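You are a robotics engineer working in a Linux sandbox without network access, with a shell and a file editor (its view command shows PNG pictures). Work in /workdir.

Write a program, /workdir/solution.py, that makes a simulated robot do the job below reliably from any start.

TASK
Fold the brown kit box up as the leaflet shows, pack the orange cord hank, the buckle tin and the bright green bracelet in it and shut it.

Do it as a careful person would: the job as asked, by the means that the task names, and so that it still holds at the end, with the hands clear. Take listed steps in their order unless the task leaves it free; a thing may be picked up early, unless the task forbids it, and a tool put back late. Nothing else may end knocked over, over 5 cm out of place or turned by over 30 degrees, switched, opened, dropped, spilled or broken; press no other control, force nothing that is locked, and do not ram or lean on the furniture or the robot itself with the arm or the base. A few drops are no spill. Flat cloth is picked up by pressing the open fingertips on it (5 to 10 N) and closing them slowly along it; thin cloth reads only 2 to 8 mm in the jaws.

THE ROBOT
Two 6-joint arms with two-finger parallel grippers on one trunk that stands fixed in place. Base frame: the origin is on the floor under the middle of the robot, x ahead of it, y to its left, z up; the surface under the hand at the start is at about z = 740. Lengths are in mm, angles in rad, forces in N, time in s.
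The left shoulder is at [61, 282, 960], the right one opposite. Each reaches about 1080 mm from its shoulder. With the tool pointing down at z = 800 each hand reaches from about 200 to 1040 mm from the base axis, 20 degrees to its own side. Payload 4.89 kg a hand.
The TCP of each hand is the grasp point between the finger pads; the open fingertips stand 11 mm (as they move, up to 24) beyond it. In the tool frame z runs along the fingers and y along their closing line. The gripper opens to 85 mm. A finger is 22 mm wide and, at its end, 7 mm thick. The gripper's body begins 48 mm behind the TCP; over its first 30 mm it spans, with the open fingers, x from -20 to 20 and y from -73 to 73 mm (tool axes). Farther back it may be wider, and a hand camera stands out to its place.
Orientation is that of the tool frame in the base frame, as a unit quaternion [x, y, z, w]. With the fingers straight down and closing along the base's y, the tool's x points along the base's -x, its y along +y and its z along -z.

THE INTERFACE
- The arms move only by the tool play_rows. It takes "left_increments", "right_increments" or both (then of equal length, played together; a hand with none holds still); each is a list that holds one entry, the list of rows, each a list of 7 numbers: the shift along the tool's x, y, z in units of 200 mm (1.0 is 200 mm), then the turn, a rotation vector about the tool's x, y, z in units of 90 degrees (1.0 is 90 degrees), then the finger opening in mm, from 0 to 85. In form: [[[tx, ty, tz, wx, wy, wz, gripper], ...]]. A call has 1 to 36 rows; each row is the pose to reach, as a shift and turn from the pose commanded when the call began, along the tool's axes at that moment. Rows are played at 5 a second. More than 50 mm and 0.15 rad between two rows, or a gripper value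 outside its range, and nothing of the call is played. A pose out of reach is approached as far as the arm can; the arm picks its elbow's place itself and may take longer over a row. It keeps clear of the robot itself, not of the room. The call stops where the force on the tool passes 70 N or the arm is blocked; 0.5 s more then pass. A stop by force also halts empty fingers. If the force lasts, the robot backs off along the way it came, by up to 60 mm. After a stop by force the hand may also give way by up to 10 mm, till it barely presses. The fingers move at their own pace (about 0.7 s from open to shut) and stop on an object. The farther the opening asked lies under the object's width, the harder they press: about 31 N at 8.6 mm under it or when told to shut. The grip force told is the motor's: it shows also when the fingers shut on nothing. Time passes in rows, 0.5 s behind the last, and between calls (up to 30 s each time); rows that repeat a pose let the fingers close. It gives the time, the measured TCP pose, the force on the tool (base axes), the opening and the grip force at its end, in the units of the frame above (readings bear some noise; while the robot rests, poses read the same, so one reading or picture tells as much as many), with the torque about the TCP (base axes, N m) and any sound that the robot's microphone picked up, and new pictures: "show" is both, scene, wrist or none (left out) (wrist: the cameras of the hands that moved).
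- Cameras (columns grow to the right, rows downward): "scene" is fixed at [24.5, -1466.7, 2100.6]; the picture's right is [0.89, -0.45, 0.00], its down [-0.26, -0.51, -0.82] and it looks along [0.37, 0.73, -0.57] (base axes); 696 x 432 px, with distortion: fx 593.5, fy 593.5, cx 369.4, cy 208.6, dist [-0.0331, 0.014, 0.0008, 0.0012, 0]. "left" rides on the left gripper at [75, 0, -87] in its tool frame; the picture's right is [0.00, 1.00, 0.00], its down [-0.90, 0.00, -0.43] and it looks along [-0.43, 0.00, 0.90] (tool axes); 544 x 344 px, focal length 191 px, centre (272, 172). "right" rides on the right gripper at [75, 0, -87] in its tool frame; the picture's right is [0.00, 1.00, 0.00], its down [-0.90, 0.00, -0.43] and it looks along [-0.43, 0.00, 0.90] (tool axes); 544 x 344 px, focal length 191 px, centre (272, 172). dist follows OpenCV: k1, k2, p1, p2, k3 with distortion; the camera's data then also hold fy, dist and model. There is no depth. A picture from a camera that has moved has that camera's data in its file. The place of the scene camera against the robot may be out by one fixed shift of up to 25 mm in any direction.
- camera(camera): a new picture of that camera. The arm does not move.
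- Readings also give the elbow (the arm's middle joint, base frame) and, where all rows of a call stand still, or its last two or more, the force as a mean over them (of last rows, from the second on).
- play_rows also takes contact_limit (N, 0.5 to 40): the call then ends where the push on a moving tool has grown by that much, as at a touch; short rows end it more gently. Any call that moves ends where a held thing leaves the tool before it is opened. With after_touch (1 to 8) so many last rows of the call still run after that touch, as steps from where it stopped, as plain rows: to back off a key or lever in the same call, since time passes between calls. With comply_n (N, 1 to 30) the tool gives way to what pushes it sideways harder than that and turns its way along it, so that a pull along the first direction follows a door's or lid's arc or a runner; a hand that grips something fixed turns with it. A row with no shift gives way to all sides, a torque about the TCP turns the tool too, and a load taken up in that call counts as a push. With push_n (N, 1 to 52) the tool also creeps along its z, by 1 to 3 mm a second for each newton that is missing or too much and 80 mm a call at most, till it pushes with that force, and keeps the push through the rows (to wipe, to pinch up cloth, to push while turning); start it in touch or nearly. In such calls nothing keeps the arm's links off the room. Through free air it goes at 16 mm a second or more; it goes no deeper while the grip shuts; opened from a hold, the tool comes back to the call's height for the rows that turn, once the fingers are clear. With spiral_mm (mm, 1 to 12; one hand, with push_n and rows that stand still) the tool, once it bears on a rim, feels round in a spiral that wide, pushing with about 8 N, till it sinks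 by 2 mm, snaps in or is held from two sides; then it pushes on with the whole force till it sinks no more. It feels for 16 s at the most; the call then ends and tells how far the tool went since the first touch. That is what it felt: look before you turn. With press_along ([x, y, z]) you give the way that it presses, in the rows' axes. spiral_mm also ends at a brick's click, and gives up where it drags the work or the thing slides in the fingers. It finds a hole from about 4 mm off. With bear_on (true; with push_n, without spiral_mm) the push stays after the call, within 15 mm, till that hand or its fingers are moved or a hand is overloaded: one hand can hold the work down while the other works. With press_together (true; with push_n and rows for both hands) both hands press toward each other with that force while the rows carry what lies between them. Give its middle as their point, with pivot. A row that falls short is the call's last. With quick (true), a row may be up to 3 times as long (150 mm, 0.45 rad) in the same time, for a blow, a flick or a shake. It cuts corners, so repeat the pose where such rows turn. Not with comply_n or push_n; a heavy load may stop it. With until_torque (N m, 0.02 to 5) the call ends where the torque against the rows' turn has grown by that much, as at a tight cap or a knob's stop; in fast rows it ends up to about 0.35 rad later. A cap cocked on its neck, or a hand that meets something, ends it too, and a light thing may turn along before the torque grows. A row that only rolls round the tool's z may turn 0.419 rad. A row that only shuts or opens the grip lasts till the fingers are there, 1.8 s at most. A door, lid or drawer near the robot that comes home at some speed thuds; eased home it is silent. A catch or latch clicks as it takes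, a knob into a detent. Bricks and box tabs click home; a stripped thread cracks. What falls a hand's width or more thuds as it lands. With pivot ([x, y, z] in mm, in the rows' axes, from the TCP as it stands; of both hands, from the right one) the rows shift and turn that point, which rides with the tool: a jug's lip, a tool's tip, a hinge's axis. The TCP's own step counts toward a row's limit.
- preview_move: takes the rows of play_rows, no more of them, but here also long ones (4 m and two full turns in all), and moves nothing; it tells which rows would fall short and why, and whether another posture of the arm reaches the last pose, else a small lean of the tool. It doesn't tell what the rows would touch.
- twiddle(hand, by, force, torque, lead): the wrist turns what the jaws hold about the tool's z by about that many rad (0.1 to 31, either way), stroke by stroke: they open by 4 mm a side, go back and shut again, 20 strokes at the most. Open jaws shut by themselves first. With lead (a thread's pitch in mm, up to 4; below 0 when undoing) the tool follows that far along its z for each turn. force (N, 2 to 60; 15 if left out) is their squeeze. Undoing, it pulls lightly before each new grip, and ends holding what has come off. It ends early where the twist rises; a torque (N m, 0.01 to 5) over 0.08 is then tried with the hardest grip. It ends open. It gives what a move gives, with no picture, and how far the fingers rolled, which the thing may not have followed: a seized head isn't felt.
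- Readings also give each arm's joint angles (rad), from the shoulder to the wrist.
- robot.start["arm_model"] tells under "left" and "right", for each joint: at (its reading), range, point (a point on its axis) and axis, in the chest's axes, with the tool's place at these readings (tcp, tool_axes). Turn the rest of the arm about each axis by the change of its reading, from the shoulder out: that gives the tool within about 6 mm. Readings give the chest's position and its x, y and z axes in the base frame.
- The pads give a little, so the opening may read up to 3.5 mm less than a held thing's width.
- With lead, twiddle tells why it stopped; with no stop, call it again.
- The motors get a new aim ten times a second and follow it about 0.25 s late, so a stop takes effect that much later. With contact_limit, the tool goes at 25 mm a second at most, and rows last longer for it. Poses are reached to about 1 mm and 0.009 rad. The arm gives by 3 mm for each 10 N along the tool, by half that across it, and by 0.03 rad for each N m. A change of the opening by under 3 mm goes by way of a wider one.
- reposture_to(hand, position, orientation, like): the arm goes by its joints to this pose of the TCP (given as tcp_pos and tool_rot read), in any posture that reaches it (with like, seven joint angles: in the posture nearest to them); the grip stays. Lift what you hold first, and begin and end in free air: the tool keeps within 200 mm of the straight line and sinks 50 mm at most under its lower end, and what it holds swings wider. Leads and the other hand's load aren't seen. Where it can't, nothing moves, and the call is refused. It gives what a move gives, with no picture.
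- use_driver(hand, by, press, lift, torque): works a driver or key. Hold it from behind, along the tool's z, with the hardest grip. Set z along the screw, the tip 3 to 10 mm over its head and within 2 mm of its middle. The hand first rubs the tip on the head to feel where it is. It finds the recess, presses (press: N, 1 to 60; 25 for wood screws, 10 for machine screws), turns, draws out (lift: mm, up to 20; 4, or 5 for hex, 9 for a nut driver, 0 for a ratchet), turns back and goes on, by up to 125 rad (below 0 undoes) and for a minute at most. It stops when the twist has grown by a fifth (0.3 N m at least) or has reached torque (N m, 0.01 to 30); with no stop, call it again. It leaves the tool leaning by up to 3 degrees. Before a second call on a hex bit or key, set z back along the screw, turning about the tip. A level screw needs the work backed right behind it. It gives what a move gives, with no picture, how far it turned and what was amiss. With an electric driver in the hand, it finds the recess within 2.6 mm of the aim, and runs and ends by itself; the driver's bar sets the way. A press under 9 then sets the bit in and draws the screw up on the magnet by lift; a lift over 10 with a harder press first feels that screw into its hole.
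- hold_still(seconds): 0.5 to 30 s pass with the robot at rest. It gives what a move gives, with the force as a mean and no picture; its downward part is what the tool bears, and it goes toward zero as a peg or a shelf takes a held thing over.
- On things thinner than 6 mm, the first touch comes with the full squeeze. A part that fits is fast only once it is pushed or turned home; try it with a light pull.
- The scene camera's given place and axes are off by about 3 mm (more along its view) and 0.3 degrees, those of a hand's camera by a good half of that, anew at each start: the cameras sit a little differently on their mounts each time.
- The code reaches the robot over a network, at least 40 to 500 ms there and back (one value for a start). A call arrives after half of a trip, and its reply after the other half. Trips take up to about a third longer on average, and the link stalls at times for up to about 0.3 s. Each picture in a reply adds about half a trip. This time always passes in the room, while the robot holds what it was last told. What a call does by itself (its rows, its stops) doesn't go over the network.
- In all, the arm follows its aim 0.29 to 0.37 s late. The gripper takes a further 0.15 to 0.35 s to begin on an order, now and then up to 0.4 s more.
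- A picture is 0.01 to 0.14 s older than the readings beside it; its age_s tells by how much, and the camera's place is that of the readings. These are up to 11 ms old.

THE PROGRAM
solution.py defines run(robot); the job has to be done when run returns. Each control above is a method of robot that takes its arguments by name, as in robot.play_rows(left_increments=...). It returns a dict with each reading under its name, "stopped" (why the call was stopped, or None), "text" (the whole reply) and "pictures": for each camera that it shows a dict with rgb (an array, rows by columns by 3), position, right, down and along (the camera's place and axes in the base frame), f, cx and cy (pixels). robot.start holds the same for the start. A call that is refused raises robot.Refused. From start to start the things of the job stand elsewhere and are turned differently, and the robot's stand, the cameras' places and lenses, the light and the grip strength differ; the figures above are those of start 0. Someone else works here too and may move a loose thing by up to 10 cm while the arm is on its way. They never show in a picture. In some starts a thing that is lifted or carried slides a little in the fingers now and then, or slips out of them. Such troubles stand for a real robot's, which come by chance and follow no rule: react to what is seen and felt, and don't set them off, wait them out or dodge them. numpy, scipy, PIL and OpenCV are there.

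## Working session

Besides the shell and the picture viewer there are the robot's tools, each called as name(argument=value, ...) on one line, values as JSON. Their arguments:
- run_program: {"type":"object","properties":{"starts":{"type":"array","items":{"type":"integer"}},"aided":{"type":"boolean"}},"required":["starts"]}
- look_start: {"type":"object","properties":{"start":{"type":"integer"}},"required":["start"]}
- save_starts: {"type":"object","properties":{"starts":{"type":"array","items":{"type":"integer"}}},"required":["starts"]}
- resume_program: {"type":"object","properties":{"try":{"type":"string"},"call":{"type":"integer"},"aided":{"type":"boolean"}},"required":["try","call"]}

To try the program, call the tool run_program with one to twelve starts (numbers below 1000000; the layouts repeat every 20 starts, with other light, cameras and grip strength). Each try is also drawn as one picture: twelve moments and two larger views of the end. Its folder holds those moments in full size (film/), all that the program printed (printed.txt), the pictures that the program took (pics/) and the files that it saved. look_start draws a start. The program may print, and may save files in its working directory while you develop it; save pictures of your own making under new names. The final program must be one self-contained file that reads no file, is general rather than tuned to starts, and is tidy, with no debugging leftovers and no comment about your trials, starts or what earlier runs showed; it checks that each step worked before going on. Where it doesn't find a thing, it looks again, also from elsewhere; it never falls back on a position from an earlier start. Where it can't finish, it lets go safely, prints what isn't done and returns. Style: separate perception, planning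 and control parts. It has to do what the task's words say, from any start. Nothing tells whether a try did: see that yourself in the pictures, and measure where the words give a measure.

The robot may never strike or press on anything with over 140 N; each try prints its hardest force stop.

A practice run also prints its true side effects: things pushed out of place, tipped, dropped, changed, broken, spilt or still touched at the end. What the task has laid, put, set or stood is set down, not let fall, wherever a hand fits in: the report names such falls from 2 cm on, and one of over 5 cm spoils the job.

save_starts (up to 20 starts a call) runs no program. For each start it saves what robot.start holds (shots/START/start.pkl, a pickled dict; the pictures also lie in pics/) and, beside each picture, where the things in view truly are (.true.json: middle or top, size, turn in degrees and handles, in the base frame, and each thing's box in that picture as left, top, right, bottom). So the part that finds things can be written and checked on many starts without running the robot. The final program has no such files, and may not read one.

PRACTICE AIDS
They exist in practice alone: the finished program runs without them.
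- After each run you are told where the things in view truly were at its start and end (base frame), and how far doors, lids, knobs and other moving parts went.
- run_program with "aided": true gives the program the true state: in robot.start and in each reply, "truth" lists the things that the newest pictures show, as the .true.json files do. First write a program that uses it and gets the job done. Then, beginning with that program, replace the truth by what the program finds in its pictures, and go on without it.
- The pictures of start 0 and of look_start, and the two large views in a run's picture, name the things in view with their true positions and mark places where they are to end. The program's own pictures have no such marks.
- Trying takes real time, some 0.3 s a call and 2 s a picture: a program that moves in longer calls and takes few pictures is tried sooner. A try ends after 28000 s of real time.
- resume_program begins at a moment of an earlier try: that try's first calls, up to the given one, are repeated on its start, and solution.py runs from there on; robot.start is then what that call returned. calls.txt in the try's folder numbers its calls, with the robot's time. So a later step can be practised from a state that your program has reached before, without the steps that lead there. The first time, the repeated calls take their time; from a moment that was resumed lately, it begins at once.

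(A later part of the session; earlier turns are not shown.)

View /workdir/tmp/m.png

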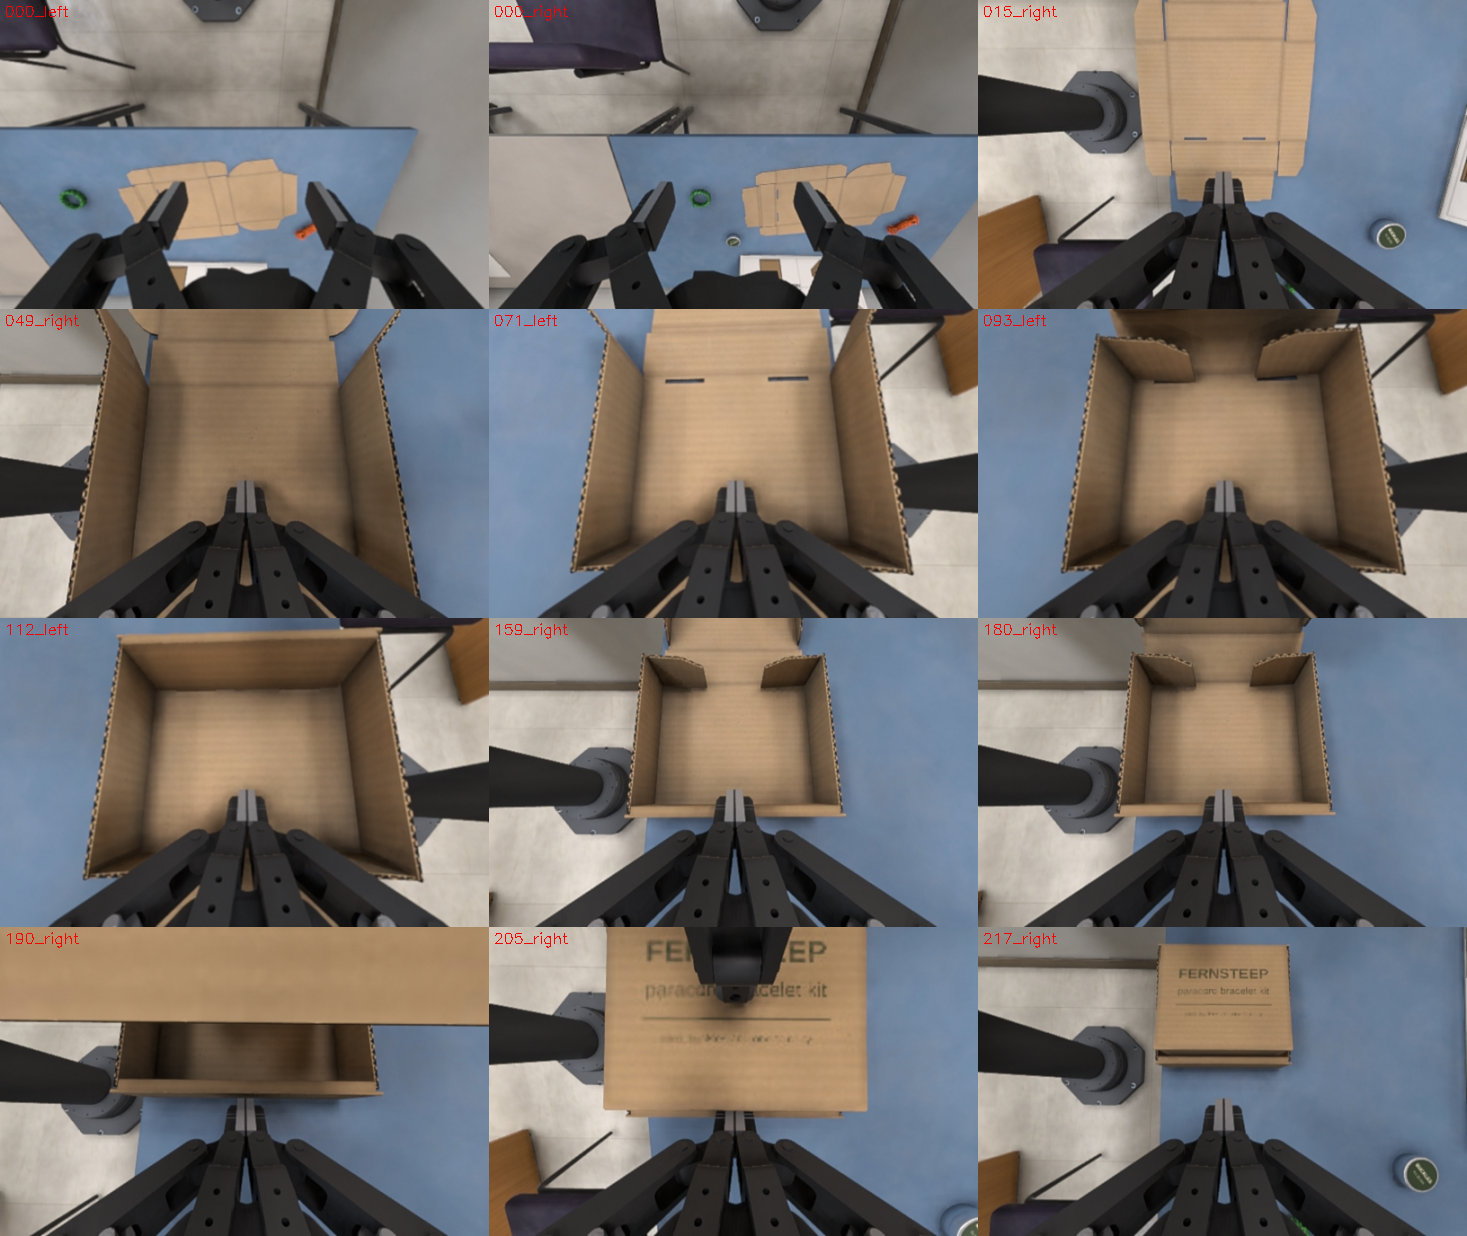

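```bash
cd /workdir; cat > /tmp/t2.py <<'E'
import json,pickle,numpy as np,cv2
np.set_printoptions(precision=2,suppress=True,linewidth=200)
for s in range(20):
    d=pickle.load(open(f'shots/{s}/start.pkl','rb')); T={}
    for c in ('scene','left','right'):
        for t in json.load(open(f'shots/{s}/pics/000_{c}.true.json'))['things']: T[t['name']]=t
    out=[]
    for cam in ('left','right')[s%2:s%2+1]:
        p=d['pictures'][cam]
        def col(P):
            P=np.array(P,float)-p['position']; z=P@p['along']; x=p['cx']+p['f']*(P@p['right'])/z; y=p['cy']+p['f']*(P@p['down'])/z
            if not(2<x<542 and 2<y<342): return np.zeros(3)
            return np.median(p['rgb'][int(y)-1:int(y)+2,int(x)-1:int(x)+2].reshape(-1,3),0)
        im=p['rgb'].astype(float); c=(im[...,0]-im[...,2])/(im.sum(-1)+30)
        tab=np.median(im[c<-0.08],0); b=T['brown kit box']['centre']
        f=lambda v:'%s %.2f'%(v.astype(int),(v[0]-v[2])/(v.sum()+30))
        print(s,cam[0],'f%.0f'%p['f'],'tab',f(tab),'card',f(col(b)),'floor',f(col([350,0,0])),'grip',f(np.median(im[320:340,260:284].reshape(-1,3),0)),'hank',col(T['orange cord hank']['centre']).astype(int),'tin',col(np.add(T['buckle tin']['centre'],[0,0,10])).astype(int),'br',col(np.add(T['bright green bracelet']['centre'],[0,27,5])).astype(int))
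E
python3 /tmp/t2.py; python3 -c "
import pickle;d=pickle.load(open('/workdir/shots/0/start.pkl','rb'));print(d.keys()); print(d['pictures']['left'].keys())"
```

```text
0 l f191 tab [ 94 115 138] -0.12 card [182 155 117] 0.13 floor [140 138 126] 0.03 grip [38 39 40] -0.01 hank [48 45 43] tin [75 84 65] br [32 71 31]
1 r f191 tab [107 135 169] -0.14 card [208 182 149] 0.10 floor [156 156 151] 0.01 grip [38 40 42] -0.03 hank [233 138 101] tin [238 239 235] br [ 63 112  66]
2 l f191 tab [132 150 173] -0.08 card [243 192 144] 0.16 floor [190 172 152] 0.07 grip [53 49 47] 0.03 hank [44 40 39] tin [0 0 0] br [ 70 112  60]
3 r f191 tab [102 126 152] -0.12 card [193 166 129] 0.12 floor [144 140 130] 0.03 grip [37 37 38] -0.01 hank [0 0 0] tin [69 79 58] br [88 92 96]
4 l f191 tab [113 136 163] -0.11 card [119 100  80] 0.12 floor [161 153 145] 0.03 grip [38 38 38] 0.00 hank [172  77  38] tin [40 40 40] br [61 90 83]
5 r f191 tab [100 129 156] -0.13 card [186 168 133] 0.10 floor [131 132 122] 0.02 grip [39 42 42] -0.02 hank [146  73  39] tin [66 80 59] br [24 71 32]
6 l f191 tab [ 96 126 162] -0.16 card [181 162 133] 0.09 floor [148 151 149] -0.00 grip [42 45 48] -0.04 hank [179  94  59] tin [105 119 103] br [48 96 61]
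7 r f191 tab [101 125 153] -0.13 card [192 164 130] 0.12 floor [148 142 135] 0.03 grip [39 39 39] 0.00 hank [149  78  54] tin [66 76 55] br [ 75 129  78]
8 l f191 tab [100 128 160] -0.14 card [184 164 137] 0.09 floor [145 146 139] 0.01 grip [43 45 47] -0.02 hank [155  74  40] tin [116 129 109] br [43 82 45]
9 r f191 tab [107 137 170] -0.14 card [200 180 146] 0.10 floor [138 139 133] 0.01 grip [39 42 44] -0.03 hank [171  87  50] tin [155 165 148] br [ 69 129  79]
10 l f191 tab [ 89 111 135] -0.13 card [171 147 117] 0.12 floor [111 107 100] 0.03 grip [35 36 37] -0.01 hank [172  87  52] tin [100 109  88] br [40 78 40]
11 r f191 tab [ 99 125 151] -0.13 card [188 164 129] 0.12 floor [142 142 133] 0.02 grip [34 36 36] -0.01 hank [183 103  72] tin [62 74 52] br [70 96 80]
12 l f191 tab [116 148 178] -0.13 card [137 145 149] -0.03 floor [171 171 160] 0.02 grip [48 49 49] -0.01 hank [100  53  40] tin [104 120  93] br [55 57 57]
13 r f191 tab [ 73 104 135] -0.18 card [147 145 120] 0.06 floor [111 125 124] -0.03 grip [26 32 36] -0.08 hank [0 0 0] tin [54 73 60] br [ 55 111  81]
14 l f191 tab [119 152 188] -0.14 card [134 144 154] -0.04 floor [184 188 182] 0.00 grip [48 50 52] -0.02 hank [236 122  62] tin [148 163 138] br [31 33 33]
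15 r f191 tab [108 138 169] -0.14 card [201 179 145] 0.10 floor [155 156 151] 0.01 grip [40 42 43] -0.02 hank [224 126  78] tin [108 120 101] br [ 57 112  73]
16 l f191 tab [ 98 127 162] -0.15 card [43 46 49] -0.04 floor [132 134 132] 0.00 grip [36 39 42] -0.04 hank [168  87  53] tin [136 152 135] br [51 90 71]
17 r f191 tab [ 75  96 120] -0.14 card [143 126  99] 0.11 floor [104 105  98] 0.02 grip [25 27 27] -0.02 hank [0 0 0] tin [71 81 65] br [23 25 27]
18 l f191 tab [ 95 120 144] -0.13 card [36 38 39] -0.02 floor [129 126 115] 0.04 grip [35 36 35] 0.00 hank [170  87  53] tin [110 119  98] br [34 34 35]
19 r f191 tab [105 129 154] -0.12 card [42 43 45] -0.02 floor [150 144 134] 0.03 grip [39 39 39] 0.00 hank [174  83  45] tin [105 111  91] br [ 80 117 106]
dict_keys(['stopped', 'text', 'clock', 'left_tcp_pos', 'left_tool_rot', 'left_wrist_force', 'left_torque', 'left_gripper_width', 'left_finger_force', 'left_joint angles', 'left_elbow', 'right_tcp_pos', 'right_tool_rot', 'right_wrist_force', 'right_torque', 'right_gripper_width', 'right_finger_force', 'right_joint angles', 'right_elbow', 'chest position', 'chest axes', 'pictures', 'arm_model'])
dict_keys(['position', 'right', 'down', 'along', 'f', 'cx', 'cy', 'age_s', 'rgb'])
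```

```bash
cd /workdir; ls; ls dev; cat dev/ctl.py; cat dev/plan.py
```

```text
__pycache__
dev
pics
runs
shots
solution.py
start0
tmp
common.py
ctl.py
dbg.py
e1.py
e10.py
e11.py
e12.py
e13.py
e14.py
e15.py
e2.py
e3.py
e4.py
e5.py
e6.py
e7.py
e8.py
e9.py
kin.py
lib0.py
mk.sh
mont.py
o.sh
out.sh
outs.sh
plan.py
tmpl.py
import re

import numpy as np
from scipy.spatial.transform import Rotation as Rot

HANDS = ('left', 'right')
UP = np.array([0.0, 0.0, 1.0])
TIP = 24.0            # shut fingertips beyond the TCP
HALF_X = 11.0         # half the width of a finger
HALF_Y = 7.0          # half the thickness of the shut fingertips
GIVE = 0.45           # how far the arm yields, mm per N


class Setback(Exception):
    """A step that did not work and could not be put right."""


def unit(v):
    v = np.asarray(v, float)
    return v / np.linalg.norm(v)


def cosd(a):
    return np.cos(np.radians(a))


def sind(a):
    return np.sin(np.radians(a))


def wrap(a):
    return (a + 180.0) % 360.0 - 180.0


def tool_axes(azimuth, lean=0.0, sway=0.0):
    """Tool pointing down, camera toward `azimuth`; its top leans toward the camera
    by `lean` and to the camera's left by `sway` (degrees)."""
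    ahead = np.array([cosd(azimuth), sind(azimuth), 0.0])
    left = np.cross(UP, ahead)
    base = np.column_stack([ahead, -left, -UP])
    return Rot.from_rotvec(np.radians(lean * left - sway * ahead)).as_matrix() @ base


class Pose:
    """A TCP position and tool axes in the base frame, with a finger opening."""

    def __init__(self, p, R, grip=0.0):
        self.p, self.R, self.grip = np.array(p, float), R, float(grip)

    @staticmethod
    def at_tip(tip, R, grip=0.0):
        return Pose(np.asarray(tip) - TIP * R[:, 2], R, grip)

    @property
    def tip(self):
        return self.p + TIP * self.R[:, 2]

    def moved(self, shift, grip=None):
        return Pose(self.p + shift, self.R, self.grip if grip is None else grip)

    def gripping(self, grip):
        return Pose(self.p, self.R, grip)


class Arms:
    """Plays paths of absolute poses and keeps track of what was commanded."""

    def __init__(self, robot):
        self.robot = robot
        self.last = robot.hold_still(seconds=0.5)
        self.aim = {h: self.measured(h) for h in HANDS}
        for pose in self.aim.values():
            pose.grip = 0.0 if pose.grip < 3 else min(pose.grip, 85.0)

    def measured(self, hand):
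        R = Rot.from_quat(self.last[hand + '_tool_rot']).as_matrix()
        return Pose(self.last[hand + '_tcp_pos'], R, self.last[hand + '_gripper_width'])

    def force(self, hand):
        return np.array(self.last.get(hand + '_mean force') or self.last[hand + '_wrist_force'])

    def width(self, hand):
        return self.last[hand + '_gripper_width']

    def _rows(self, hand, path, step, turn):
        rows, a = [], self.aim[hand]
        for b in path:
            spin = Rot.from_matrix(a.R.T @ b.R).as_rotvec()
            n = max(1, int(np.ceil(max(np.linalg.norm(b.p - a.p) / step, np.linalg.norm(spin) / turn) - 1e-6)))
            rows += [Pose(a.p + (b.p - a.p) * i / n, a.R @ Rot.from_rotvec(spin * i / n).as_matrix(), b.grip)
                     for i in range(1, n + 1)]
            a = b
        return rows

    def _send(self, rows, options):
        increments = {}
        for hand, poses in rows.items():
            a = self.aim[hand]
            increments[hand + '_increments'] = [[
                [*(a.R.T @ (b.p - a.p) / 200).tolist(),
                 *(Rot.from_matrix(a.R.T @ b.R).as_rotvec() / (np.pi / 2)).tolist(), b.grip] for b in poses]]
        if DBG.quiet: options = {k: v for k, v in options.items() if k != 'show'}
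        self.last = self.robot.play_rows(**increments, **options)
        DBG.after(self, rows)
        stopped = self.last['stopped']
        if stopped:
            was = {h: self.measured(h).p for h in HANDS}
            self.last = self.robot.hold_still(seconds=0.8); DBG.n += 1
            print('      settled by', *[self.measured(h).p - was[h] for h in HANDS])
        for hand in HANDS:
            aim = rows[hand][-1] if hand in rows else self.aim[hand]
            now = self.measured(hand)
            fell_short = np.linalg.norm(now.p - aim.p) > 6 + 1.5 * GIVE * np.linalg.norm(self.force(hand))
            if fell_short and not stopped: print('   SHORT', hand, now.p - aim.p)
            self.aim[hand] = now.gripping(aim.grip) if stopped or fell_short else aim
        return stopped

    def play(self, paths, step=40.0, turn=0.14, rest=0, insist=False, **options):
        """Moves each hand in `paths` through its poses; returns why it stopped, or None.
        With `insist`, card that slips past the fingers does not end the move."""
        rows = {h: self._rows(h, path, step, turn) for h, path in paths.items()}
        count = max(map(len, rows.values())) + rest
        rows = {h: r + [r[-1]] * (count - len(r)) for h, r in rows.items()}
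        idle = {h: self.aim[h] for h in HANDS if h not in rows}
        while True:
            stopped = self._send({h: r[:36] for h, r in rows.items()}, options)
            if stopped and not (insist and 'left the tool' in stopped):
                if idle:
                    self._send({h: [pose] * 2 for h, pose in idle.items()}, {})
                return stopped
            row = re.search(r'row (\d+)', stopped or '')
            done = 36 if not stopped else max(1, int(row.group(1)) - 1) if row else 1
            rows = {h: r[done:] or (r[-1:] if stopped else []) for h, r in rows.items()}
            count = max(map(len, rows.values()))
            if not count:
                return None
            if stopped:
                rows.update({h: [pose] * count for h, pose in idle.items()})
            bridges = {h: self._rows(h, r[:1], 25.0 if h in idle else min(45.0, 2 * step), 0.14) for h, r in rows.items()}
            longest = max(map(len, bridges.values()))
            rows = {h: b + b[-1:] * (longest - len(b)) + rows[h][1:] for h, b in bridges.items()}

    def move(self, hand, *path, **options):
        return self.play({hand: path}, **options)

    def bear(self, wanted, rounds=2, within=3.0):
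        """Shifts the hands in `wanted` until the force on each is the one asked for."""
        for _ in range(rounds):
            errors = {h: self.force(h) - f for h, f in wanted.items()}
            if max(np.linalg.norm(e) for e in errors.values()) < within:
                break
            self.play({h: [self.aim[h].moved(np.clip(0.85 * GIVE * e, -6, 6))] for h, e in errors.items()}, step=4, rest=2)

    def roll_of(self, hand, pose):
        """The camera's heading, counted from the way back along the arm (the wrist's mid range)."""
        side = 1 if hand == 'left' else -1
        reach = pose.p[:2] - 150 * pose.R[:2, 2] - [60, 420 * side]
        back = np.degrees(np.arctan2(reach[1], reach[0]) + side * np.arcsin(min(1, 130 / np.linalg.norm(reach)))) + 180
        upright = Rot.align_vectors([-UP], [pose.R[:, 2]])[0].apply(pose.R[:, 0])
        return back, wrap(np.degrees(np.arctan2(upright[1], upright[0])) - back)

    def route(self, hand, goal, height):
        """Up to `height` (of the fingertips), across while turning the way the wrist allows, and down."""
        a = self.aim[hand]
        a = a.moved(UP * max(0.0, height - a.tip[2]))
        b = goal.moved(UP * max(0.0, height - goal.tip[2]))
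        path = [a]
        (back_a, roll_a), (back_b, roll_b) = self.roll_of(hand, a), self.roll_of(hand, b)
        if abs(roll_a - roll_b) > 150:
            heading = back_a + wrap(back_b - back_a) / 2 + (roll_a + roll_b) / 2
            path.append(Pose.at_tip((a.tip + b.tip) / 2, tool_axes(heading), goal.grip))
        return path + [b, goal]

    def travel(self, goals, height, **options):
        return self.play({h: self.route(h, goal, height) for h, goal in goals.items()}, **options)

    def look(self, camera):
        reply = self.robot.camera(camera=camera)
        DBG.seen(reply)
        return reply['pictures'][camera]
CARD = 3.0
TABLE = 740.0
class Box:
    """The box's frame: u across it away from the robot, v from the front wall to the lid, z up from the table."""
    def __init__(self, centre, heading, table):
        self.origin = np.array([centre[0], centre[1], table], float)
        self.heading = heading                      # of v, degrees
        self.flip = 1 if sind(heading) > 0 else -1
        v = np.array([cosd(heading), sind(heading), 0.0])
        self.axes = np.column_stack([self.flip * np.cross(v, UP), v, UP])
        self.front, self.back = ('right', 'left') if self.flip > 0 else ('left', 'right')
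    def point(self, u, v, z=0.0): return self.origin + self.axes @ [u, v, z]
    def way(self, u, v, z=0.0): return self.axes @ [u, v, z]
    def local(self, p): return (np.asarray(p) - self.origin) @ self.axes
    def tool(self, azimuth, lean=0.0, sway=0.0):
        d = self.way(cosd(azimuth), sind(azimuth))
        return tool_axes(np.degrees(np.arctan2(d[1], d[0])), lean, sway * self.flip)

class Crease:
    """A fold line lying flat: `at` is a point on it, `out` the heading of its flap (box frame)."""
    def __init__(self, box, at, out, length):
        self.box, self.length, self.heading = box, length, out
        self.hinge = box.point(*at, CARD / 2)
        self.out = box.way(cosd(out), sind(out))
    def point(self, radius, angle, off=0.0):
        """A point `radius` along the flap folded by `angle`, `off` outside its middle plane."""
        return self.hinge + self.out * (radius * cosd(angle) + off * sind(angle)) + UP * (radius * sind(angle) - off * cosd(angle))
    def finger(self, contact, lean=0.0):
        """The shut fingers, camera outward, with their leading edge at `contact`."""
        R = self.box.tool(self.heading, lean)
        return Pose.at_tip(contact + HALF_X * R[:, 0], R)
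```

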